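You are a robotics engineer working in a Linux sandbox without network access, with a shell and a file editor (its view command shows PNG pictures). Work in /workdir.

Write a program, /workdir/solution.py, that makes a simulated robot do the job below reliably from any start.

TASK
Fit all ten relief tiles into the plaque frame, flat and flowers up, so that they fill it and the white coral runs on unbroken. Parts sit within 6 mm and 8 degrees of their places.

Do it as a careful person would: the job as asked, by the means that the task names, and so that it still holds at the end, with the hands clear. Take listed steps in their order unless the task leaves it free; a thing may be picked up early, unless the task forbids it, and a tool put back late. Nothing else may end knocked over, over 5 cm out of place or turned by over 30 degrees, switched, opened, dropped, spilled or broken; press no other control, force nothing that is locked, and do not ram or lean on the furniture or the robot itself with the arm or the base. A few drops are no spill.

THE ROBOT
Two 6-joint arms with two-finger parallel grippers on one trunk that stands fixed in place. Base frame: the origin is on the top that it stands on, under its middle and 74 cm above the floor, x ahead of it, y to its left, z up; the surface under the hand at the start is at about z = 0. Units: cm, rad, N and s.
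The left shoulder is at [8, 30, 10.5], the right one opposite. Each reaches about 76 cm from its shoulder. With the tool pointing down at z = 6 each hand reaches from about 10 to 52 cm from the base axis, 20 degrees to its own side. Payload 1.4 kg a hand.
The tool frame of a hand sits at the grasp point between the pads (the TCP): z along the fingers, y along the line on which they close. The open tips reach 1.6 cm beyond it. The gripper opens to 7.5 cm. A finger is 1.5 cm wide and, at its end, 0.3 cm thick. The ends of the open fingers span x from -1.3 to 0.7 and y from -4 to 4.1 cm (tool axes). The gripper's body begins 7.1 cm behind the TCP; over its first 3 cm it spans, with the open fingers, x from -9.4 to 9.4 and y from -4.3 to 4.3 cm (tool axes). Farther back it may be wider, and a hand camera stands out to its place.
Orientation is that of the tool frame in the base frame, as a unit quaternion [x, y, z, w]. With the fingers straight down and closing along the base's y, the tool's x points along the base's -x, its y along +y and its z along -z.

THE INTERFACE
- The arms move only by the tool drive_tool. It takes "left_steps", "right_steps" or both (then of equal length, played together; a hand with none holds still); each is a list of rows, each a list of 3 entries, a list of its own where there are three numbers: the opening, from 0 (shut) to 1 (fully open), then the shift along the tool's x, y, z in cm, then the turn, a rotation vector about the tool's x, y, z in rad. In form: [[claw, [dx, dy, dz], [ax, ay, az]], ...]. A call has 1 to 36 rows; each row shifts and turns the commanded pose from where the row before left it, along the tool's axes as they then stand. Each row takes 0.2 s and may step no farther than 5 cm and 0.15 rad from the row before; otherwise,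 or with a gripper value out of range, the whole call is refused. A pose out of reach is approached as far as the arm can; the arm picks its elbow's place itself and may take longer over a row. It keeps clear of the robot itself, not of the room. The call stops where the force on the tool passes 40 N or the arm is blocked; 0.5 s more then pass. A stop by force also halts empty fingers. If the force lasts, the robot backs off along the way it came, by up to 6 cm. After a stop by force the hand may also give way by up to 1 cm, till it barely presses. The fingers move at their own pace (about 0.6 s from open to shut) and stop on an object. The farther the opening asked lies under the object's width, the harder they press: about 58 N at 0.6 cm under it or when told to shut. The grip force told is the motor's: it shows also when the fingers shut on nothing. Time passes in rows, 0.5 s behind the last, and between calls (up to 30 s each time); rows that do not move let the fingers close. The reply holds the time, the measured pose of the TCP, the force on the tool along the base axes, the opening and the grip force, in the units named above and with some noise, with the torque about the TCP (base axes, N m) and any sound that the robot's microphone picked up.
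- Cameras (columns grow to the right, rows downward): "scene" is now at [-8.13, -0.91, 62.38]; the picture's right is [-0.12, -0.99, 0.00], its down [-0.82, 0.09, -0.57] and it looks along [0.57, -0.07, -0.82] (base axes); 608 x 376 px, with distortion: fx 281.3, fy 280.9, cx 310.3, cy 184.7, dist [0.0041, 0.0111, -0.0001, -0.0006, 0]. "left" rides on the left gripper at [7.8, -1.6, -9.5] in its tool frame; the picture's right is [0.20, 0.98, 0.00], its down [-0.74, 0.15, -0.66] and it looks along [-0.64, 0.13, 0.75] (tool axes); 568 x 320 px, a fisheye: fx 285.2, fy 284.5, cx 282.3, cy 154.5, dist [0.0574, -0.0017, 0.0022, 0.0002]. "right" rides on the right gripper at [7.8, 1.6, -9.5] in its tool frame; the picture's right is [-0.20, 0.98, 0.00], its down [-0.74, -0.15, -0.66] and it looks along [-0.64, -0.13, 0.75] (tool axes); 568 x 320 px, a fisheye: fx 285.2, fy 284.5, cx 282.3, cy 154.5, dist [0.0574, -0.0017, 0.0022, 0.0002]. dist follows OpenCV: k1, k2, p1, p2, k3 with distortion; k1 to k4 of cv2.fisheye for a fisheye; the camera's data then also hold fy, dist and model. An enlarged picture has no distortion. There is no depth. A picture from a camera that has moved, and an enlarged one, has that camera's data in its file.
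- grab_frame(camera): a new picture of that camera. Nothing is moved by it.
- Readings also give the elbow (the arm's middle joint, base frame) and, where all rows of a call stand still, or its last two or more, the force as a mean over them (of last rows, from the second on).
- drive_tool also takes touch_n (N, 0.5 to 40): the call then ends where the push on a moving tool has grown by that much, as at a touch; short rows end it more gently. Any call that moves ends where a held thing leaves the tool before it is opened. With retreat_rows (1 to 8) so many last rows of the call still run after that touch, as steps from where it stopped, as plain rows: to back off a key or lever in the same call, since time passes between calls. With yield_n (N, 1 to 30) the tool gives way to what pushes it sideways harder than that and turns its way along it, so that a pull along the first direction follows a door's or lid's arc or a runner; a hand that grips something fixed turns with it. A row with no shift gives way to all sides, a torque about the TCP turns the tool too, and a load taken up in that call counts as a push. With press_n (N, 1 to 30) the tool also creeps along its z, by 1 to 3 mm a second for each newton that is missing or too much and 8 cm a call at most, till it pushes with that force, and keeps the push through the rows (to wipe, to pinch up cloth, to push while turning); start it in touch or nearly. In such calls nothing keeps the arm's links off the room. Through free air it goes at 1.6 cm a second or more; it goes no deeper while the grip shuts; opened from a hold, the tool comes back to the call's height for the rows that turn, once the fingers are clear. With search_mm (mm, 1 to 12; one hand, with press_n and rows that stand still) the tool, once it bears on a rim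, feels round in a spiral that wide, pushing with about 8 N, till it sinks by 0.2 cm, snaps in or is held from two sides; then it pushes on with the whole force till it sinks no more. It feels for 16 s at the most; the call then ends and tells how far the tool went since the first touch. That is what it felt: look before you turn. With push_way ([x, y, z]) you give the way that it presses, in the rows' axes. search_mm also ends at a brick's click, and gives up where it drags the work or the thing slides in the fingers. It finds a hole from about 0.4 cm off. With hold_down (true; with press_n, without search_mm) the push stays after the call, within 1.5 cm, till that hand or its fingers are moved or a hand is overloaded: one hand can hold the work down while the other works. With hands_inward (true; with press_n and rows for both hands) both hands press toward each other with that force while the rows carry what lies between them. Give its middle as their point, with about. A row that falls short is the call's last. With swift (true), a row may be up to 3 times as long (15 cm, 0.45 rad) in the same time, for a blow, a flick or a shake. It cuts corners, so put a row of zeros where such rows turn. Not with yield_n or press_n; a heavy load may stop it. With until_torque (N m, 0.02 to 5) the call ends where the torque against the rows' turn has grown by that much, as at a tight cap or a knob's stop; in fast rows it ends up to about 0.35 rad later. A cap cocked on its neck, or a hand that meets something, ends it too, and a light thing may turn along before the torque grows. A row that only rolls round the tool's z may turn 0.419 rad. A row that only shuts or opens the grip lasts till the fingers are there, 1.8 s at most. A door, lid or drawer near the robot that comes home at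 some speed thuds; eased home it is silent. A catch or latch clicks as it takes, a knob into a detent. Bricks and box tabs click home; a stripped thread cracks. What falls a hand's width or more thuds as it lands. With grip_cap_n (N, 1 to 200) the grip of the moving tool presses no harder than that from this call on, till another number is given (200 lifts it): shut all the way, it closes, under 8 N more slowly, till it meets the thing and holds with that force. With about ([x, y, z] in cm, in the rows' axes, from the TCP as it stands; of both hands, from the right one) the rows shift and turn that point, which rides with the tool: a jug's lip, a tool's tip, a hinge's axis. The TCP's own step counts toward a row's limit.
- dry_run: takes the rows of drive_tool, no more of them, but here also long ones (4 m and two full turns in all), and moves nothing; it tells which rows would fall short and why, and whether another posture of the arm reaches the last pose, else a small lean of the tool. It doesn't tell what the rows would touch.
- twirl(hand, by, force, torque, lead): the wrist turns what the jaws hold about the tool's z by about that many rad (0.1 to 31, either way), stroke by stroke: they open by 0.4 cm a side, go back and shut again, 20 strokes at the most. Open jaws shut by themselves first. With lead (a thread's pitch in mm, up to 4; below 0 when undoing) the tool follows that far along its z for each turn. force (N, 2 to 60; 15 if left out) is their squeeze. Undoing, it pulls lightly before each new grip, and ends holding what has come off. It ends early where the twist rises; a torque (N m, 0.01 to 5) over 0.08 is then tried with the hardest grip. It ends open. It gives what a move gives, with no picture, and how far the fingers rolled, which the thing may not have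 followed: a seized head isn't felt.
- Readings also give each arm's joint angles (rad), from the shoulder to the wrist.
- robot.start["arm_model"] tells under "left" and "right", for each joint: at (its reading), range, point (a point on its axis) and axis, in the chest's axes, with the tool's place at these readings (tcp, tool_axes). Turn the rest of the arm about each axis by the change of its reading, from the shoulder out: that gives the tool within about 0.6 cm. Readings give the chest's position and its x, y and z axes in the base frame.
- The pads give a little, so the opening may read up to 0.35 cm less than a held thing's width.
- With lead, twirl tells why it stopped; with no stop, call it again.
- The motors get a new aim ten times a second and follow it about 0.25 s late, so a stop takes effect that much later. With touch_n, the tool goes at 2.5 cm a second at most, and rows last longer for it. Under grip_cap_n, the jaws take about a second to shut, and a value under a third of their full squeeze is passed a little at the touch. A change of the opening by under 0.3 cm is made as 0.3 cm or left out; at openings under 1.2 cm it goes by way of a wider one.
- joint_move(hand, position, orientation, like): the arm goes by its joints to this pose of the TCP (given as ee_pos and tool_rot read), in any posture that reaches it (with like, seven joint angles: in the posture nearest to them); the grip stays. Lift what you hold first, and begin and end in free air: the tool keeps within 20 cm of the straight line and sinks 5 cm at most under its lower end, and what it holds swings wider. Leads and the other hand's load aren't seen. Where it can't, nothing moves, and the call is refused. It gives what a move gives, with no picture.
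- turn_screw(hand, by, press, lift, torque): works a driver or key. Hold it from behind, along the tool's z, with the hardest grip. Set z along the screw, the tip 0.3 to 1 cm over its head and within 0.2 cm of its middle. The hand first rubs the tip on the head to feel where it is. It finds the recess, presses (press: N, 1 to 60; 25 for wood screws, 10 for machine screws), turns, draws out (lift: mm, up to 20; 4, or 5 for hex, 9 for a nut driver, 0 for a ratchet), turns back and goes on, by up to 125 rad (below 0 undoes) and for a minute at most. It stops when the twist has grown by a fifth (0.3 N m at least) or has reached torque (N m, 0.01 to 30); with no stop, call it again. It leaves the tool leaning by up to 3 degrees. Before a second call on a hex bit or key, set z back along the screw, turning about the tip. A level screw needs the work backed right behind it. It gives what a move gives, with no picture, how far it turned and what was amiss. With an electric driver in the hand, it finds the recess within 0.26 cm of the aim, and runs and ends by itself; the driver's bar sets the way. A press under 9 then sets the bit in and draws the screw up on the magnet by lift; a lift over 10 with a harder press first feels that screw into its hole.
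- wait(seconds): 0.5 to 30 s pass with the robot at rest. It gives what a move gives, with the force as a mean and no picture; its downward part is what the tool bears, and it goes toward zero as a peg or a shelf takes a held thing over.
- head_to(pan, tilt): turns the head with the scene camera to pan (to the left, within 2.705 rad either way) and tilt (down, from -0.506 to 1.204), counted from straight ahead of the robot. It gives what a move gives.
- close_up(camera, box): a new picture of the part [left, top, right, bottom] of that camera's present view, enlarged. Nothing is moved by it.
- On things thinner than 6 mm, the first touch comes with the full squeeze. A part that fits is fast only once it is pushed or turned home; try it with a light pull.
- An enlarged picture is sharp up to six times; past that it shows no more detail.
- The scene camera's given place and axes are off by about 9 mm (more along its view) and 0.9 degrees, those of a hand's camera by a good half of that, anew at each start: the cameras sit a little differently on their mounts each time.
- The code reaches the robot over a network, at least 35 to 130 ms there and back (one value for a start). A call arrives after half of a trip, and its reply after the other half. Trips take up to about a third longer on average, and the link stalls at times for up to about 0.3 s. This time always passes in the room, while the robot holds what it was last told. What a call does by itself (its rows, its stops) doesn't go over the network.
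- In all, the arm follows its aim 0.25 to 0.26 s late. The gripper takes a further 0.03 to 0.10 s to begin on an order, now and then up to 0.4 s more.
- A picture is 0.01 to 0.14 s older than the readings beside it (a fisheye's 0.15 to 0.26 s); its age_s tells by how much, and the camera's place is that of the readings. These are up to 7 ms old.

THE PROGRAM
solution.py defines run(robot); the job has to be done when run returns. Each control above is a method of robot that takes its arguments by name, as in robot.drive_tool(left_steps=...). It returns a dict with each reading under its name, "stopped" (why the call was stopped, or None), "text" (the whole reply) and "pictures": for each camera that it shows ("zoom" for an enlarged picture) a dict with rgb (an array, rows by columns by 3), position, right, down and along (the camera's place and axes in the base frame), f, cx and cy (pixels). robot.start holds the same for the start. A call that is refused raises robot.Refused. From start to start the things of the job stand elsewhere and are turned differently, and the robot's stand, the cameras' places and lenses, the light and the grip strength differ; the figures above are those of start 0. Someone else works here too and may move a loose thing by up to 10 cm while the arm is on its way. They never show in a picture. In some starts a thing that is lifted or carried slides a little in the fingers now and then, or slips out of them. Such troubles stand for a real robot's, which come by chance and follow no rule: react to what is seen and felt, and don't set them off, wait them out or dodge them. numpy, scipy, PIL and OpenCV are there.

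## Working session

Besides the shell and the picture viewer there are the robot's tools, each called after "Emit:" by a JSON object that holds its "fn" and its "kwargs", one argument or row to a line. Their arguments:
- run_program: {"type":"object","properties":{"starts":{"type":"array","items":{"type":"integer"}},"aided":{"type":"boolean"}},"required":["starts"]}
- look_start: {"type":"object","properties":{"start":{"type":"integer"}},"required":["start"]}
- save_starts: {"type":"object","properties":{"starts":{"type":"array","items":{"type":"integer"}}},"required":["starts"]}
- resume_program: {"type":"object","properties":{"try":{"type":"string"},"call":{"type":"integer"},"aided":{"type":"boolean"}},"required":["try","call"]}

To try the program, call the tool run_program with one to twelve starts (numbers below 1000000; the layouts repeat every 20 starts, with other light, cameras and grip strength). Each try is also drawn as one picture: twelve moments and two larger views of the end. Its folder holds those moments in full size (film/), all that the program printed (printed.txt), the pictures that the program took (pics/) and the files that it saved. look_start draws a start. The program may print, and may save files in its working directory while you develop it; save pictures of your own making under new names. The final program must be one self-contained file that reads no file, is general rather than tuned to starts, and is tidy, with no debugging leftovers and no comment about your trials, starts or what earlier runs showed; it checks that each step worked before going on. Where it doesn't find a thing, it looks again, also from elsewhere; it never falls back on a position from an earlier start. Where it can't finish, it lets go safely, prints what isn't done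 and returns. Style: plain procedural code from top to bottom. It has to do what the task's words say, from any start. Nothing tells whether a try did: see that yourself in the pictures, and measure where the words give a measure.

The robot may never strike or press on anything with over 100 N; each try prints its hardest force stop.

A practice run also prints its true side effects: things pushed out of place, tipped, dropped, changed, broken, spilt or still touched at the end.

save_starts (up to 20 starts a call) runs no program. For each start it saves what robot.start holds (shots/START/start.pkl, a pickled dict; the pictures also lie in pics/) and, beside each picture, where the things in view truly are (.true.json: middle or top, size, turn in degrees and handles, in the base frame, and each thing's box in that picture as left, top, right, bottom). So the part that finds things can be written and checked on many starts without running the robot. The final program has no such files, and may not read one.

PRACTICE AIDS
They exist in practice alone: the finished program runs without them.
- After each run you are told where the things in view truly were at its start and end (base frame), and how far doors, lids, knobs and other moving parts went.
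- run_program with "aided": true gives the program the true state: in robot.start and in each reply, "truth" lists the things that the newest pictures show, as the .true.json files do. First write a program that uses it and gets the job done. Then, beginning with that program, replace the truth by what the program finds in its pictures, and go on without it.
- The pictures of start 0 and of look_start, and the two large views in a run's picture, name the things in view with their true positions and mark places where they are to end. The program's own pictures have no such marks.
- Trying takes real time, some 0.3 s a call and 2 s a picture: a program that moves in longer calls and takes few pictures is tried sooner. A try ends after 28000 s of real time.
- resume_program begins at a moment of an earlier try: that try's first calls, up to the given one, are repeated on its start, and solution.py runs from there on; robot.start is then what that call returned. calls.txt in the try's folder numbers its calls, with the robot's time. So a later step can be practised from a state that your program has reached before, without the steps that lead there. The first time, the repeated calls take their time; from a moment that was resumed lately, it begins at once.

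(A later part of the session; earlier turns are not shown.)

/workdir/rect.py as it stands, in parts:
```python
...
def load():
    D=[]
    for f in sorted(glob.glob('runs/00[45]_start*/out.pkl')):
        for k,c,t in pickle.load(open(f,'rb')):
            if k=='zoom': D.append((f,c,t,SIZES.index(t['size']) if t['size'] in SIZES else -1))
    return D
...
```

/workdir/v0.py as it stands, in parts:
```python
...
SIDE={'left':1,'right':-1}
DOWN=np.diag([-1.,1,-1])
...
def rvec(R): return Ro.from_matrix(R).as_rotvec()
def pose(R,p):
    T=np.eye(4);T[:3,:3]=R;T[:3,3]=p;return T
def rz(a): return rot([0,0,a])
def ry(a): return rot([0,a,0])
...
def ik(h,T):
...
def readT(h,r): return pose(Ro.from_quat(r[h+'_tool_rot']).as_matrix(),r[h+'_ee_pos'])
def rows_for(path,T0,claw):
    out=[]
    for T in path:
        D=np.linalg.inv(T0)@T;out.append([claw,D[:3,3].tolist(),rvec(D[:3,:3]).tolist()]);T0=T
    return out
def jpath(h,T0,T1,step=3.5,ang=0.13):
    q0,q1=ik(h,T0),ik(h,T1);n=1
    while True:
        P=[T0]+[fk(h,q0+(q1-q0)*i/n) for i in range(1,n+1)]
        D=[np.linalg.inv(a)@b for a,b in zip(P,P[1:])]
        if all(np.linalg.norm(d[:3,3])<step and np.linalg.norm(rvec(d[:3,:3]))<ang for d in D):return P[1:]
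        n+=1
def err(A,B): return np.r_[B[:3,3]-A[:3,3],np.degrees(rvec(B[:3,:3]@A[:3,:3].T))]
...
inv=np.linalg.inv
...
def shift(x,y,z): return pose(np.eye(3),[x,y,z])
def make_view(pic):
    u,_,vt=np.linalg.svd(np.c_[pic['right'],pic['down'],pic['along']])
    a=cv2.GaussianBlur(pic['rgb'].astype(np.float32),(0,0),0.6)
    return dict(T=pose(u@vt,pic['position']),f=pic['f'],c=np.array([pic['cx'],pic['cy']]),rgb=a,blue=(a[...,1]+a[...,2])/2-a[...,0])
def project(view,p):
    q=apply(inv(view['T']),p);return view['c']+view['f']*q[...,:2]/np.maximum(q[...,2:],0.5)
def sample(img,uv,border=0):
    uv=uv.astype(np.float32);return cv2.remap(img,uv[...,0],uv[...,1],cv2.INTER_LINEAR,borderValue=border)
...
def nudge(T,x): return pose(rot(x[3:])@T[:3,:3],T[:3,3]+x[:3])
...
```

```bash
cd /workdir; d=$(ls -d runs/* | tail -1); cat $d/log.txt; python3 -c "
import pickle,cv2,numpy as np
o=pickle.load(open('$d/out.pkl','rb'))
def cell(p):
    a=p['rgb'];b=np.zeros((400,400,3),np.uint8)
    a=cv2.resize(a,(400,400),interpolation=cv2.INTER_AREA) if a.shape[0]==a.shape[1] else a[:,104:504]
    b[:a.shape[0]]=a;return b
c=[cell(p) for t,p,l in o]
n=len(c)//3;print([t for t,p,l in o][:n],[p['f'] for t,p,l in o][:n])
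cv2.imwrite('pics/a.png',np.vstack([np.hstack([c[j*n+i] for i in (0,4,6,7)]) for j in range(3)])[...,::-1])
"
```

```text
left None 2.0 err [-0.01  -0.04  -0.03  -0.249  0.516 -0.383] [2.5, 0.8, 1.2] 4.5 0.0
left None 2.8 err [ 0.01  -0.08   0.11  -0.1    0.206 -0.383] [-0.2, 0.3, 2.0] 4.5 0.0
tile 0.863016648870777 [37.898 34.751  1.356] [ -0.444  -2.158 -63.91 ] in tool [-0.452 -0.811  7.551]
left None 4.9 err [-0.036 -0.042  0.148  0.095  0.352 -0.143] [0.6, 0.3, 0.9] 4.5 0.0
tile 0.8825995422406075 [37.89  34.77   1.397] [ -0.549  -2.236 -63.865] in tool [-0.384 -0.022  7.105]
left None 7.5 err [-0.045 -0.005  0.052 -0.005  0.053 -0.127] [0.6, 0.7, 0.7] 4.5 0.0
tile 0.7936441574808258 [37.779 34.815  1.422] [ -0.138  -2.126 -63.802] in tool [-0.235  0.103  3.877]
left None 9.8 err [ 0.017  0.001  0.013 -0.027 -0.029 -0.268] [-0.1, 0.5, 1.0] 4.5 0.1
tile 0.7309276936323406 [37.766 34.711  1.392] [ -0.012  -1.948 -63.943] in tool [-0.166 -0.006  2.59 ]
left None 11.9 err [ 0.01  -0.008  0.222 -0.239 -0.194 -0.41 ] [3.0, 3.0, 8.4] 4.5 0.0
at 0.7045203454315153 [-0.255  0.01   2.135] [ -0.176   0.135 115.439]
left None 15.2 err [-0.2    0.042  0.182  0.225  0.417 -0.153] [1.8, 0.9, 6.5] 2.73 26.4
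shut 0.6937150157649074 [-0.267 -0.543  2.073] [  0.47   -0.686 115.832]
left None 17.8 err [ 0.1    0.072 -0.398  0.22  -0.095 -0.149] [0.3, -1.2, -2.5] 2.73 26.8
up 0.6931524914202478 [-0.273 -0.517  2.061] [  0.579  -0.662 115.936]
left None 20.9 err [ 0.01   0.152 -0.028  0.366 -0.402  0.112] [-5.0, -1.0, -1.8] 2.73 26.0
up 0.7006556714009394 [-0.273 -0.543  2.095] [  0.73   -0.675 115.888]
left None 24.1 err [-0.07   0.062 -0.178  0.019  0.317 -0.155] [1.1, 0.8, -0.4] 2.73 26.4
up 0.6944018139923431 [-0.136 -0.496  2.111] [  0.468  -0.485 115.937]
left None 26.6 err [-0.07  -0.008  0.212  0.066 -0.042 -0.151] [4.0, 1.6, 6.9] 2.73 26.4
left None 28.5 err [-0.06   0.012  0.262  0.014 -0.195 -0.151] [0.7, -0.2, 0.5] 4.53 0.1
left None 29.7 err [-0.01   0.082 -0.228  0.064 -0.041  0.002] [-0.2, -0.5, -0.2] 4.53 0.1
left None 31.3 err [-0.01  -0.1   -0.07  -0.263 -0.509 -0.23 ] [2.1, 1.7, 2.2] 4.53 0.2
left None 32.1 err [-0.25  -0.06  -0.01  -0.26  -0.253 -0.127] [-0.9, -0.6, 2.1] 4.53 0.1
tile 0.8998108170864363 [25.238 29.238  1.584] [   0.466   -1.773 -113.043] in tool [-1.213 -1.151  7.213]
left None 34.4 err [-0.25   0.051 -0.042  0.303  0.295  0.123] [-2.1, -1.9, -1.3] 4.53 0.0
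tile 0.9501332449706832 [25.259 29.21   1.585] [   0.368   -1.899 -112.965] in tool [-0.399 -0.315  6.963]
left None 37.1 err [-0.122  0.094  0.072  0.217  0.078  0.398] [0.1, -0.2, 0.2] 4.53 0.1
tile 0.9071736230117046 [25.161 29.203  1.572] [   0.45    -1.691 -112.883] in tool [-0.116  0.164  4.125]
left None 39.3 err [-0.116  0.002  0.092  0.057 -0.137  0.162] [-0.5, 0.7, 0.6] 4.53 0.0
tile 0.8279247517307634 [25.104 29.133  1.566] [   0.579   -1.608 -113.182] in tool [-0.279  0.077  2.622]
left None 41.4 err [-0.135 -0.026  0.147  0.145  0.002 -0.227] [0.9, 0.5, 5.9] 4.53 0.1
at 0.7989943187118433 [-0.318  0.024  1.972] [ -0.112  -0.034 164.318]
left None 44.6 err [-0.335  0.154  0.137  0.258  0.822 -0.08 ] [-1.6, -0.5, 4.4] 2.67 20.9
shut 0.788681482854875 [-0.316 -0.584  1.974] [ -0.405  -1.399 164.493]
left None 47.2 err [ 0.045  0.184 -0.233  0.3    0.206 -0.074] [-1.3, 0.5, -1.8] 2.67 21.5
up 0.7917141392657134 [-0.348 -0.61   1.938] [  0.059  -1.518 164.553]
left None 50.1 err [-0.025  0.154 -0.233  0.349  0.104  0.03 ] [-2.2, -1.4, -3.0] 2.67 21.6
up 0.7228836990375908 [-0.287 -0.56   1.931] [  0.135  -1.495 164.455]
left None 53.4 err [-0.205  0.064 -0.053  0.149  0.257 -0.333] [3.6, 1.2, 0.7] 2.67 21.1
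up 0.7907110164974877 [-0.264 -0.596  1.937] [ -0.263  -1.526 164.371]
left None 55.8 err [-0.135  0.024  0.197  0.145  0.002 -0.227] [-1.5, -0.5, 6.1] 2.67 21.4
left None 57.3 err [-0.155  0.024  0.227  0.145  0.002 -0.227] [0.2, 0.7, 0.1] 4.47 0.0
left None 58.5 err [-0.165  0.004 -0.023  0.246  0.053 -0.074] [-0.1, -0.2, -2.0] 4.47 0.0
right None 60.5 err [ 0.08  -0.1    0.04   0.1    0.206  0.127] [0.1, 0.2, 1.4] 4.5 0.0
right None 61.3 err [-0.03   0.     0.2    0.05   0.103  0.127] [0.4, -0.5, 0.8] 4.5 0.2
tile 0.8074452168126273 [ 33.312 -26.084   1.479] [   0.241    3.621 -128.235] in tool [0.6   1.188 7.521]
right None 63.6 err [-0.069 -0.041  0.086 -0.257  0.01   0.201] [1.1, -0.6, 1.6] 4.5 0.1
tile 0.7965731691190491 [ 33.292 -26.102   1.474] [   0.389    3.603 -128.303] in tool [-0.294  0.072  7.091]
right None 66.3 err [-0.113 -0.042  0.142 -0.243 -0.01   0.244] [0.0, -0.6, 0.5] 4.5 0.1
tile 0.6379626500886018 [ 33.347 -26.226   1.526] [   0.402    3.529 -128.305] in tool [-0.458 -0.     3.997]
right None 68.6 err [-0.027 -0.038  0.075 -0.236  0.161  0.19 ] [-1.3, -0.2, 0.7] 4.5 0.1
tile 0.5667566407197825 [ 33.384 -26.355   1.518] [   0.431    3.371 -128.369] in tool [-0.375 -0.115  2.535]
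right None 70.6 err [-0.053 -0.021  0.206 -0.122  0.157 -0.02 ] [2.4, 0.7, 4.8] 4.5 0.0
at 0.5308087463200497 [-0.4   -0.048  2.059] [-0.043 -0.199 76.796]
right None 74.2 err [-0.203 -0.021  0.186 -0.175  0.306  0.137] [1.4, -0.5, 7.1] 2.7 20.7
shut 0.6633947868399354 [-0.419  0.132  2.041] [-0.171 -0.211 76.555]
right None 76.8 err [ 0.057 -0.061 -0.134 -0.174  0.052  0.027] [-0.1, -0.1, -2.1] 2.7 20.9
up 0.647805511276167 [-0.399  0.14   2.015] [-0.193 -0.144 76.443]
right None 79.7 err [-0.053  0.109 -0.044 -0.114 -0.365  0.376] [-3.7, -0.1, -2.9] 2.7 20.4
up 0.6305799978067693 [-0.44   0.173  2.013] [-0.222  0.141 76.488]
right None 82.7 err [ 0.077 -0.041 -0.124 -0.125  0.162 -0.227] [2.4, 0.4, -1.2] 2.7 21.1
up 0.6453096064151923 [-0.374  0.096  2.022] [-0.076 -0.231 76.417]
right None 85.2 err [ 0.037  0.019  0.186 -0.17  -0.2   -0.132] [1.6, 0.5, 6.4] 2.7 20.7
right None 87.0 err [ 0.067  0.049  0.236 -0.17  -0.2   -0.132] [0.3, -0.5, 0.5] 4.5 0.0
right None 88.3 err [-0.003  0.019 -0.274 -0.223 -0.047 -0.128] [-1.3, -0.6, -2.1] 4.5 0.0
['2 above 7', '2 above 4', '2 above 2.6', '2 above 1.9', '2 at', 'side open', '2 shut', 'side shut', '2 up', '2 up', '2 up'] [271.2, 271.2, 271.2, 271.2, 271.2, 1583.0, 271.2, 1583.0, 176.0, 176.0, 176.0]
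```

View /workdir/pics/a.png

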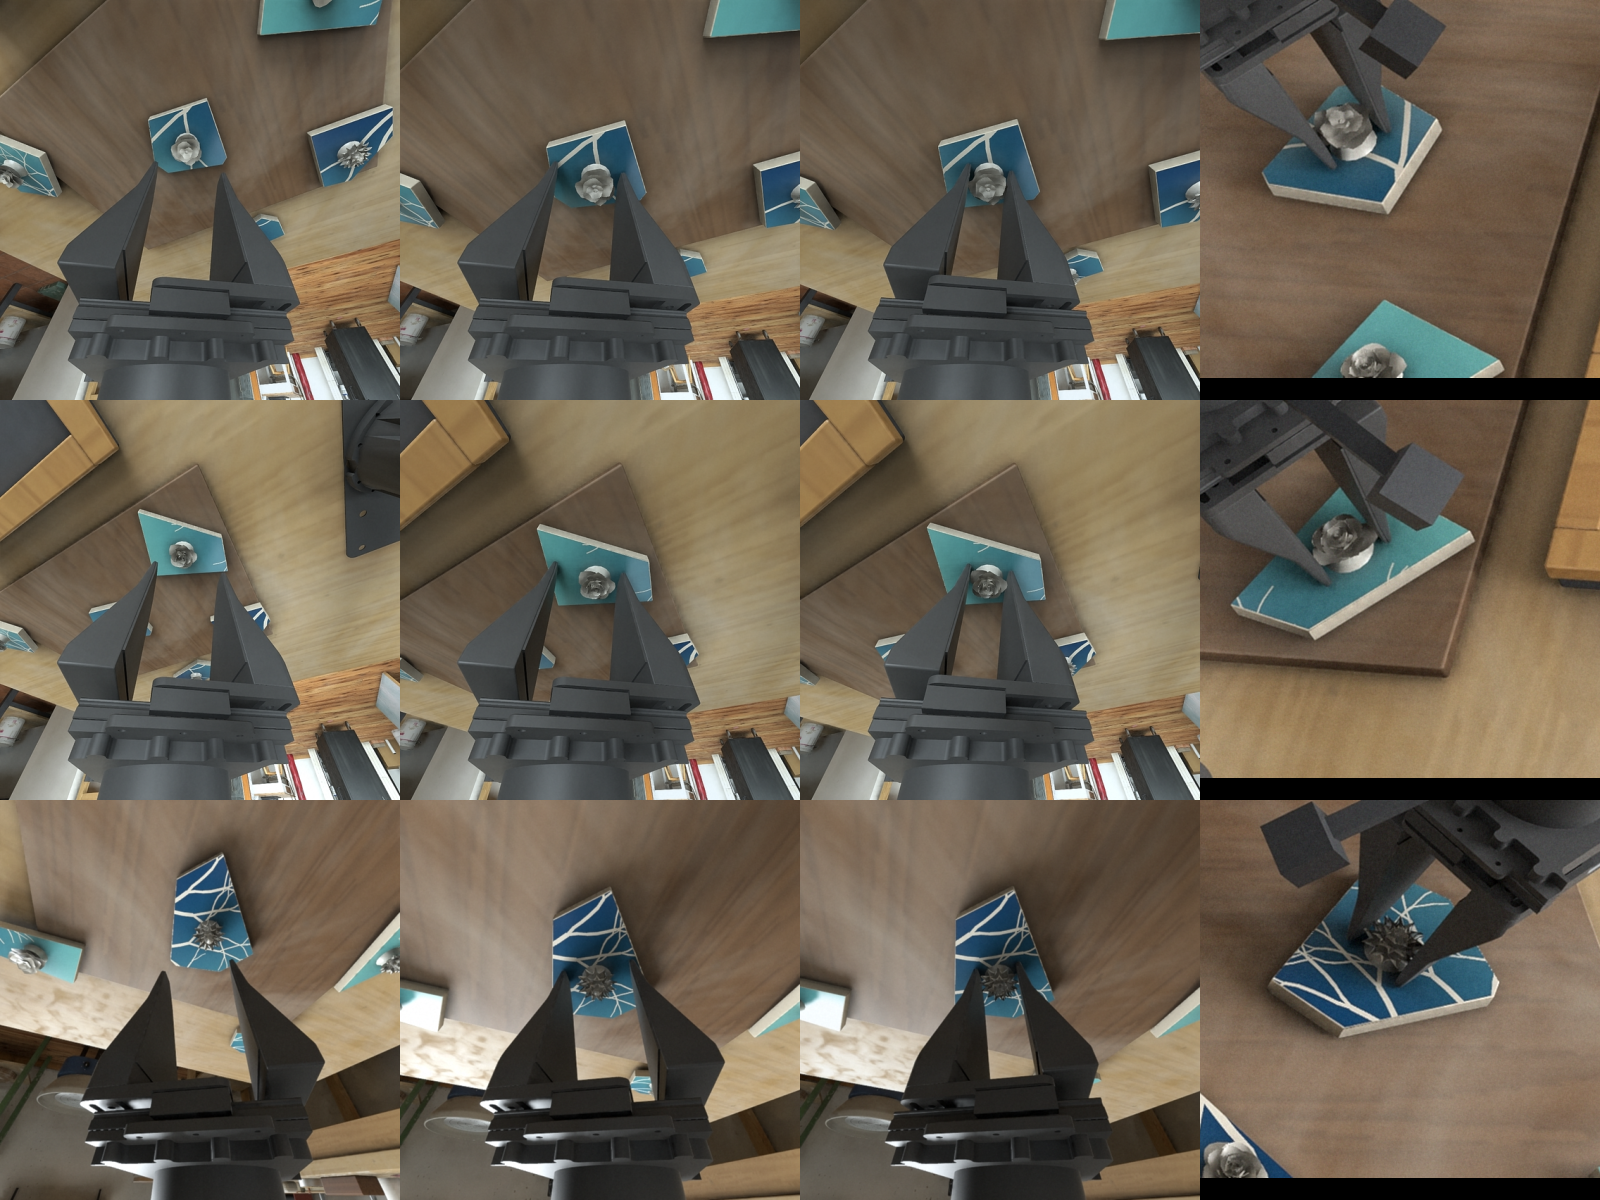

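```bash
cd /workdir; cat v0.py > solution.py; cat >> solution.py <<'EOF'
def run(robot):
    s=robot.start;log=open('log.txt','w')
    def say(*a): print(*a,file=log,flush=True)
    cmd={h:readT(h,s) for h in SIDE};last={};out=[]
    def go(h,T,claw=1,step=3.5,**k):
        P=jpath(h,cmd[h],T,step)
        for i in range(0,len(P),36):
            r=robot.drive_tool(**{h+'_steps':rows_for(P[i:i+36],cmd[h],claw)},**k);cmd[h]=P[i:i+36][-1]
        last[h]=r
        if r['stopped']: say(r['text'])
        return r
    def shot(c,box,tag):
        p=robot.close_up(camera=c,box=box)['pictures']['zoom'];out.append((c,tag,p,last[c]))
    F=[t for t in s['truth'] if t['name']=='plaque frame'][0]['centre']
    home={h:pose(DOWN,[33,38*SIDE[h],13]) for h in SIDE}
    for h in SIDE: go(h,home[h])
    for h in SIDE:
        go(h,pose(rz(-SIDE[h]*1.4)@DOWN,[12,6*SIDE[h],10]))
        for c in (1,.6,.36):
            go(h,cmd[h],c);shot(h,[124,0,444,320] if c==1 else [0,0,568,320],('fingers',c))
        for dx,dy,yaw in ((-5,9,0),(5,9,-1.4),(-5,0,.8),(-5,9,-2.3),(0,0,-2)):
            T=pose(rz(SIDE[h]*yaw)@DOWN,[F[0]+dx,F[1]+SIDE[h]*dy,6.5]);q=ik(h,T)
            if q is None or abs(q[5])>2 or q[3]>1.5: continue
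            go(h,T,.36);shot(h,[0,0,568,320],('frame',F))
        go(h,shift(0,0,3)@cmd[h]) if ik(h,shift(0,0,3)@cmd[h]) is not None else 0
        go(h,home[h])
    pickle.dump(out,open('out.pkl','wb'))
    if F[:2]!=[30,16]: return
    h='left';go(h,pose(DOWN,[33,30,9]));res=[]
    def tryit(T):
        q=ik(h,T)
        if q is None or abs(q[5])>2.05 or abs(q[3])>1.53 or q[2]>3.05: return 'lim'
        P=jpath(h,cmd[h],T,12,.4);r=robot.dry_run(left_steps=rows_for(P,cmd[h],.6));return r['text']
    for th in (0,-.3,.3):
        for yaw in (0,.5,1,1.5,2,2.4):
            for r in (8,10,12,14,16,18,20):
                t=tryit(pose(rz(yaw)@ry(-th)@DOWN,[6+r,30,3.5]));res.append((th,yaw,r,t))
    for yaw in (0,-.8,-1.6,-2.4):
        for x in (8,10,12,14,16,18):
            res.append(('col',yaw,x,tryit(pose(rz(yaw)@DOWN,[x,0,3.5]))))
    pickle.dump(res,open('dry.pkl','wb'))
EOF
```

```text
(no output)
```

Emit:
{"fn": "run_program", "kwargs": {
  "starts": [2,7,8,10],
  "aided": true
}}

```text
start 2: the program ran to its end; ended at 63 s after 166 calls; force stops 0; side effects: none; picture: runs/007_start2/film.png
truly, at the start (base frame, cm): plaque frame middle [30.0, 16.0, 1.2], turned -90.0 degrees; relief tile middle [17.1, 57.2, 2.4], turned -104.0 degrees; relief tile middle [18.8, 39.1, 2.2], turned -114.0 degrees; relief tile middle [32.0, 45.0, 2.4], turned -65.0 degrees; relief tile middle [48.0, 58.4, 1.9], turned -144.0 degrees; relief tile middle [49.8, 30.0, 1.4], turned -98.0 degrees; relief tile middle [18.0, -5.7, 2.2], turned 40.0 degrees; relief tile middle [24.0, -30.8, 1.4], turned 97.0 degrees; relief tile middle [29.4, -16.0, 2.4], turned -133.0 degrees; relief tile middle [51.7, -1.9, 1.4], turned -38.0 degrees; relief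 tile middle [47.1, -23.6, 2.2], turned -86.0 degrees; tile board middle [31.0, 46.0, 0.5], turned -90.0 degrees; second tile board middle [31.0, -14.0, 0.5], turned -90.0 degrees
truly, at the end (base frame, cm): plaque frame middle [30.0, 16.0, 1.2], turned -90.0 degrees; relief tile middle [17.1, 57.2, 2.4], turned -104.0 degrees; relief tile middle [18.8, 39.1, 2.2], turned -114.0 degrees; relief tile middle [32.0, 45.0, 2.4], turned -65.0 degrees; relief tile middle [48.0, 58.4, 1.9], turned -144.0 degrees; relief tile middle [49.8, 30.0, 1.4], turned -98.0 degrees; relief tile middle [18.0, -5.7, 2.2], turned 40.0 degrees; relief tile middle [24.0, -30.8, 1.4], turned 97.0 degrees; relief tile middle [29.4, -16.0, 2.4], turned -133.0 degrees; relief tile middle [51.7, -1.9, 1.4], turned -38.0 degrees; relief tile middle [47.1, -23.6, 2.2], turned -86.0 degrees; tile board middle [31.0, 46.0, 0.5], turned -90.0 degrees; second tile board middle [31.0, -14.0, 0.5], turned -90.0 degrees

start 7: the program ran to its end; ended at 60 s after 40 calls; force stops 0; side effects: none; picture: runs/007_start7/film.png
truly, at the start (base frame, cm): plaque frame middle [35.0, -4.0, 1.2], turned -90.0 degrees; relief tile middle [23.1, 35.9, 2.4], turned 122.0 degrees; relief tile middle [23.8, 19.1, 2.2], turned -114.0 degrees; relief tile middle [37.0, 25.0, 2.4], turned -65.0 degrees; relief tile middle [35.9, 41.2, 1.6], turned -97.0 degrees; relief tile middle [54.6, 15.1, 2.1], turned 113.0 degrees; relief tile middle [23.5, -27.0, 2.2], turned 41.0 degrees; relief tile middle [16.1, -45.5, 1.4], turned -103.0 degrees; relief tile middle [35.1, -37.0, 2.4], turned -131.0 degrees; relief tile middle [52.9, -13.7, 1.4], turned -103.0 degrees; relief tile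 middle [57.2, -41.6, 1.6], turned -109.0 degrees; tile board middle [36.0, 26.0, 0.5], turned -90.0 degrees; second tile board middle [36.7, -35.0, 0.5], turned -89.0 degrees
truly, at the end (base frame, cm): plaque frame middle [35.0, -4.0, 1.2], turned -90.0 degrees; relief tile middle [23.1, 35.9, 2.4], turned 122.0 degrees; relief tile middle [23.8, 19.1, 2.2], turned -114.0 degrees; relief tile middle [37.0, 25.0, 2.4], turned -65.0 degrees; relief tile middle [35.9, 41.2, 1.6], turned -97.0 degrees; relief tile middle [54.6, 15.1, 2.1], turned 113.0 degrees; relief tile middle [23.5, -27.0, 2.2], turned 41.0 degrees; relief tile middle [16.1, -45.5, 1.4], turned -103.0 degrees; relief tile middle [35.1, -37.0, 2.4], turned -131.0 degrees; relief tile middle [52.9, -13.7, 1.4], turned -103.0 degrees; relief tile middle [57.2, -41.6, 1.6], turned -109.0 degrees; second tile board middle [36.7, -35.0, 0.5], turned -89.0 degrees; tile board middle [36.0, 26.0, 0.5], turned -90.0 degrees

start 8: the program ran to its end; ended at 58 s after 38 calls; force stops 0; side effects: none; picture: runs/007_start8/film.png
truly, at the start (base frame, cm): plaque frame middle [35.0, 6.0, 1.2], turned -90.0 degrees; relief tile middle [26.2, 47.0, 2.4], turned -123.0 degrees; relief tile middle [23.8, 29.1, 2.2], turned -114.0 degrees; relief tile middle [37.0, 35.0, 2.4], turned -65.0 degrees; relief tile middle [48.0, 48.5, 2.1], turned -38.0 degrees; relief tile middle [57.4, 29.7, 1.4], turned 75.0 degrees; relief tile middle [18.1, -23.2, 2.0], turned 1.0 degrees; relief tile middle [19.6, -38.6, 2.1], turned -177.0 degrees; relief tile middle [33.9, -26.9, 2.4], turned -134.0 degrees; relief tile middle [54.6, -2.9, 1.4], turned 153.0 degrees; relief tile middle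 [54.8, -29.4, 1.8], turned -42.0 degrees; second tile board middle [35.5, -24.9, 0.5], turned -91.0 degrees; tile board middle [36.0, 36.0, 0.5], turned -90.0 degrees
truly, at the end (base frame, cm): plaque frame middle [35.0, 6.0, 1.2], turned -90.0 degrees; relief tile middle [26.2, 47.0, 2.4], turned -123.0 degrees; relief tile middle [23.8, 29.1, 2.2], turned -114.0 degrees; relief tile middle [37.0, 35.0, 2.4], turned -65.0 degrees; relief tile middle [48.0, 48.5, 2.1], turned -38.0 degrees; relief tile middle [57.4, 29.7, 1.4], turned 75.0 degrees; relief tile middle [18.1, -23.2, 2.0], turned 1.0 degrees; relief tile middle [19.6, -38.6, 2.1], turned -177.0 degrees; relief tile middle [33.9, -26.9, 2.4], turned -134.0 degrees; relief tile middle [54.6, -2.9, 1.4], turned 153.0 degrees; relief tile middle [54.8, -29.4, 1.8], turned -42.0 degrees; tile board middle [36.0, 36.0, 0.5], turned -90.0 degrees; second tile board middle [35.5, -24.9, 0.5], turned -91.0 degrees

start 10: the program ran to its end; ended at 59 s after 40 calls; force stops 0; side effects: none; picture: runs/007_start10/film.png
truly, at the start (base frame, cm): plaque frame middle [35.0, -4.0, 1.2], turned -90.0 degrees; relief tile middle [19.1, 35.9, 2.2], turned -61.0 degrees; relief tile middle [23.8, 19.1, 2.2], turned -114.0 degrees; relief tile middle [37.0, 25.0, 2.4], turned -65.0 degrees; relief tile middle [43.3, 43.8, 1.2], turned -102.0 degrees; relief tile middle [55.3, 31.3, 1.9], turned 45.0 degrees; relief tile middle [54.8, -9.7, 1.2], turned -110.0 degrees; relief tile middle [21.6, -43.0, 2.4], turned -161.0 degrees; relief tile middle [32.9, -37.0, 2.4], turned -131.0 degrees; relief tile middle [55.5, -29.8, 1.4], turned -18.0 degrees; relief tile middle [51.5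, -48.9, 1.9], turned 31.0 degrees; tile board middle [36.0, 26.0, 0.5], turned -90.0 degrees; second tile board middle [34.4, -35.0, 0.5], turned -88.0 degrees
truly, at the end (base frame, cm): plaque frame middle [35.0, -4.0, 1.2], turned -90.0 degrees; relief tile middle [19.1, 35.9, 2.2], turned -61.0 degrees; relief tile middle [23.8, 19.1, 2.2], turned -114.0 degrees; relief tile middle [37.0, 25.0, 2.4], turned -65.0 degrees; relief tile middle [43.3, 43.8, 1.2], turned -102.0 degrees; relief tile middle [55.3, 31.3, 1.9], turned 45.0 degrees; relief tile middle [54.8, -9.7, 1.2], turned -110.0 degrees; relief tile middle [21.6, -43.0, 2.4], turned -161.0 degrees; relief tile middle [32.9, -37.0, 2.4], turned -131.0 degrees; relief tile middle [55.5, -29.8, 1.4], turned -18.0 degrees; relief tile middle [51.5, -48.9, 1.9], turned 31.0 degrees; second tile board middle [34.4, -35.0, 0.5], turned -88.0 degrees; tile board middle [36.0, 26.0, 0.5], turned -90.0 degrees
```

```bash
cd /workdir; cat runs/007*/log.txt | head -20; python3 -c "
import pickle,cv2,numpy as np,glob,itertools,re
res=pickle.load(open('runs/007_start2/dry.pkl','rb'))
kinds={}
for k,g in itertools.groupby(res,lambda r:r[:2]):
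    print(k,[(r[2],kinds.setdefault(re.sub(r'[-0-9., \[\]]+',' ',r[3])[:110],len(kinds))) for r in g])
for k,v in kinds.items(): print(v,k)
print([r for r in res if 'short' in r[3]][:3])
c=[]
for f in sorted(glob.glob('runs/007*/out.pkl')):
    o=pickle.load(open(f,'rb'));c+=[p['rgb'] for h,t,p,r in o if t==('fingers',1)][:1]
    if 'start7' in f: fr=[p['rgb'] for h,t,p,r in o if t[0]=='frame']
c=c[:3]+fr[:3]
cv2.imwrite('pics/a.png',np.vstack([np.hstack(c[:3]),np.hstack(c[3:])])[...,::-1])
"
```

```text
(0, 0) [(8, 0), (10, 0), (12, 0), (14, 0), (16, 1), (18, 1), (20, 1)]
(0, 0.5) [(8, 0), (10, 1), (12, 1), (14, 1), (16, 1), (18, 1), (20, 1)]
(0, 1) [(8, 0), (10, 0), (12, 1), (14, 1), (16, 1), (18, 1), (20, 1)]
(0, 1.5) [(8, 0), (10, 0), (12, 0), (14, 1), (16, 1), (18, 1), (20, 1)]
(0, 2) [(8, 0), (10, 0), (12, 0), (14, 0), (16, 1), (18, 1), (20, 1)]
(0, 2.4) [(8, 0), (10, 0), (12, 2), (14, 2), (16, 2), (18, 2), (20, 2)]
(-0.3, 0) [(8, 0), (10, 0), (12, 0), (14, 1), (16, 1), (18, 1), (20, 1)]
(-0.3, 0.5) [(8, 1), (10, 1), (12, 1), (14, 1), (16, 1), (18, 1), (20, 1)]
(-0.3, 1) [(8, 0), (10, 1), (12, 1), (14, 1), (16, 1), (18, 1), (20, 1)]
(-0.3, 1.5) [(8, 0), (10, 0), (12, 0), (14, 1), (16, 1), (18, 1), (20, 1)]
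(-0.3, 2) [(8, 0), (10, 0), (12, 0), (14, 1), (16, 1), (18, 1), (20, 1)]
(-0.3, 2.4) [(8, 0), (10, 0), (12, 0), (14, 0), (16, 0), (18, 1), (20, 1)]
(0.3, 0) [(8, 0), (10, 0), (12, 0), (14, 0), (16, 0), (18, 0), (20, 1)]
(0.3, 0.5) [(8, 0), (10, 0), (12, 0), (14, 1), (16, 1), (18, 1), (20, 1)]
(0.3, 1) [(8, 0), (10, 0), (12, 0), (14, 1), (16, 1), (18, 1), (20, 1)]
(0.3, 1.5) [(8, 0), (10, 0), (12, 0), (14, 1), (16, 1), (18, 1), (20, 1)]
(0.3, 2) [(8, 2), (10, 2), (12, 2), (14, 2), (16, 2), (18, 2), (20, 2)]
(0.3, 2.4) [(8, 2), (10, 2), (12, 2), (14, 2), (16, 2), (18, 2), (20, 2)]
('col', 0) [(8, 0), (10, 0), (12, 1), (14, 1), (16, 1), (18, 1)]
('col', -0.8) [(8, 0), (10, 1), (12, 1), (14, 1), (16, 1), (18, 1)]
('col', -1.6) [(8, 0), (10, 1), (12, 1), (14, 1), (16, 1), (18, 1)]
('col', -2.4) [(8, 0), (10, 0), (12, 0), (14, 1), (16, 1), (18, 1)]
0 left hand would fall short: row (row : the arm would meet the robot's body; short by cm and rad; no clear post
1 every row is in reach
2 lim
[(0, 0, 8, "left hand would fall short: row 2 (row 2: the arm would meet the robot's body; short by 7.0 cm and 0.0 rad; no clear posture reaches the last pose from here; it does with the tool turned by [0.367, 0.367, 0.0] rad about the base axes)"), (0, 0, 10, "left hand would fall short: row 2 (row 2: the arm would meet the robot's body; short by 5.2 cm and 0.0 rad; no clear posture reaches the last pose from here; it does with the tool turned by [0.0, 0.524, 0.0] rad about the base axes)"), (0, 0, 12, "left hand would fall short: row 2 (row 2: the arm would meet the robot's body; short by 3.7 cm and 0.0 rad; no clear posture reaches the last pose from here; it does with the tool turned by [-0.367, 0.367, 0.0] rad about the base axes)")]
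```

View /workdir/pics/a.png

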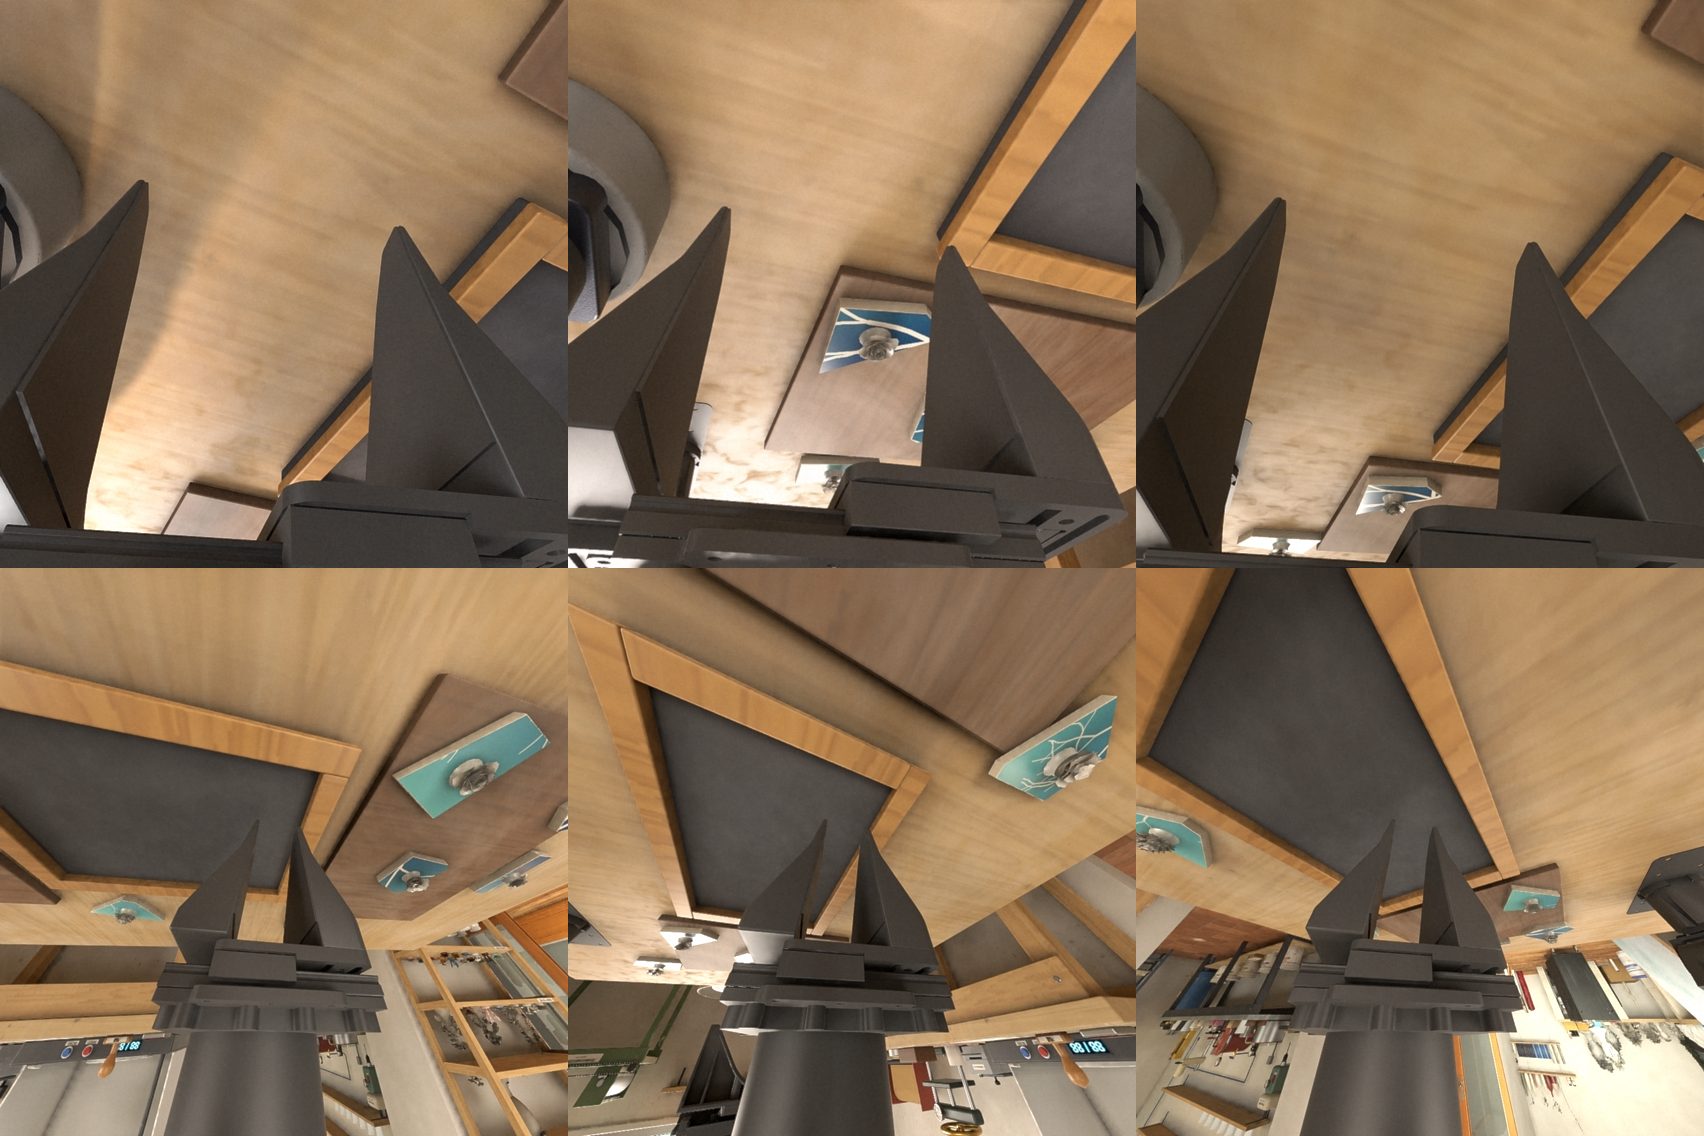

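```bash
cd /workdir; cat > fing.py <<'EOF'
from v0 import *
import glob
def mount(h):
    s=SIDE[h];R=np.c_[[.2*s,.98,0],[-.74,.15*s,-.66],[-.64,.13*s,.75]];u,_,vt=np.linalg.svd(R);return pose(u@vt,[7.8,-1.6*s,-9.5])
M={h:[] for h in SIDE};ims=[]
for f in sorted(glob.glob('runs/007*/out.pkl'))+['runs/006_start3/out.pkl'][:0]:
    o=pickle.load(open(f,'rb'))
    for h,t,p,r in o:
        v=make_view(p);M[h].append(err(mount(h),inv(readT(h,r))@v['T']))
for h in SIDE: print(h,np.median(M[h],0),np.std(M[h],0));M[h]=nudge(mount(h),np.median(M[h],0)*[1,1,1,*[np.pi/180]*3]);print(M[h][:3,3],rvec(M[h][:3,:3]).round(4).tolist())
def tips(v,gap):
    a=v['rgb'];dark=((a[...,0]-a[...,2]<22)&(a.max(2)<110)&(v['blue']<10)).astype(np.float32);out=[]
    dark=cv2.GaussianBlur(dark,(0,0),.7)
    for s in (-1,1):
        g=np.arange(-1.2,1.2,.01);Y,Z=np.meshgrid(g,np.arange(-1,3.2,.01));P=np.stack([0*Y,Y+s*(gap/2+.15),Z],-1)
        m=(sample(dark,project(v,P))>.5).astype(np.uint8);n,lab=cv2.connectedComponents(m);k=np.bincount(lab[0][lab[0]>0]).argmax()
        j=np.where((lab==k).any(1))[0].max();i=np.where(lab[j-10]==k)[0].mean();out.append(project(v,np.array([0,g[0]+.01*i+s*(gap/2+.15),-1+.01*j])))
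    return out
def tri(v,uvs,ys):
    A=[];b=[]
    for vv,u,y in zip(v,uvs,ys):
        d=vv['T'][:3,:3]@np.r_[(u-vv['c'])/vv['f'],1];d/=np.linalg.norm(d);Q=np.eye(3)-np.outer(d,d);A.append(Q);b.append(Q@(vv['T'][:3,3]-[0,y,0]))
    x,res,_,_=np.linalg.lstsq(np.vstack(A),np.concatenate(b));return x,np.sqrt(res)
for f in sorted(glob.glob('runs/007*/out.pkl')):
    o=pickle.load(open(f,'rb'))
    for h in SIDE:
        for hh,t,p,r in o:
            if hh==h and t[0]=='fingers':
                v=make_view(p);v['T']=M[h];gap=r[h+'_finger_gap']
                try: u=tips(v,gap)
                except Exception as e: print(e);continue
                x,res=tri([v,v],u,[-gap/2-.15,gap/2+.15]);print(f[5:16],h,gap,x,res)
                if t[1]==1:
                    X,Z=np.meshgrid(np.arange(-6,4,.03),np.arange(-9,1,.03));s=SIDE[h]
                    im=sample(v['rgb'],project(v,np.stack([X,0*X+s*gap/2,Z],-1)+x));im=np.clip(im*2,0,255).astype(np.uint8)
                    for q in range(-6,4): im[:,int((q+6)/.03)][::4]=(255,0,0) if q else (0,255,0)
                    for q in range(-9,1): im[int((q+9)/.03)][::4]=(255,0,0) if q else (0,255,0)
                    ims.append(im)
cv2.imwrite('pics/a.png',np.hstack(ims[:4])[...,::-1])
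EOF
python3 fing.py
```

```text
left [-0.111 -0.014  0.044  0.022  0.079 -0.166] [0.093 0.096 0.024 0.057 0.052 0.068]
[ 7.689 -1.614 -9.456] [-0.5991, -0.488, 1.3045]
right [-0.031  0.079 -0.048 -0.052  0.057  0.243] [0.12  0.049 0.086 0.072 0.057 0.06 ]
[ 7.769  1.679 -9.548] [-0.5152, -0.6323, 1.6907]
007_start10 left 7.49 [ 1.237 -0.402  1.122] [0.006]
007_start10 left 4.48 [ 1.252 -0.434  0.871] [0.]
007_start10 left 2.7 [ 1.3   -0.438  0.803] [0.019]
007_start10 right 7.49 [1.397 0.54  0.223] [0.029]
007_start10 right 4.48 [1.43  0.548 0.024] [0.073]
007_start10 right 2.7 [ 1.501  0.59  -0.143] [0.095]
007_start2/ left 7.49 [-0.285 -0.187  2.082] [0.008]
007_start2/ left 4.5 [-0.262 -0.238  1.558] [0.047]
007_start2/ left 2.7 [-0.053 -0.246  1.299] [0.021]
007_start2/ right 7.49 [0.877 0.238 1.752] [0.]
007_start2/ right 4.5 [1.098 0.164 1.39 ] [0.]
007_start2/ right 2.7 [1.121 0.188 1.352] [0.]
007_start7/ left 7.5 [ 0.725 -0.331  0.965] [0.007]
007_start7/ left 4.5 [ 0.689 -0.37   0.764] [0.036]
007_start7/ left 2.7 [ 0.847 -0.39   0.342] [0.025]
007_start7/ right 7.5 [ 0.214 -0.543  2.124] [0.004]
007_start7/ right 4.5 [ 0.232 -0.512  1.83 ] [0.008]
007_start7/ right 2.7 [ 0.305 -0.526  1.738] [0.007]
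007_start8/ left 7.51 [0.16  0.351 2.369] [0.03]
007_start8/ left 4.49 [0.186 0.297 2.147] [0.004]
007_start8/ left 2.69 [0.254 0.292 2.09 ] [0.026]
007_start8/ right 7.51 [0.405 0.23  1.587] [0.022]
007_start8/ right 4.49 [0.474 0.214 1.291] [0.004]
007_start8/ right 2.69 [0.546 0.231 1.193] [0.004]
```

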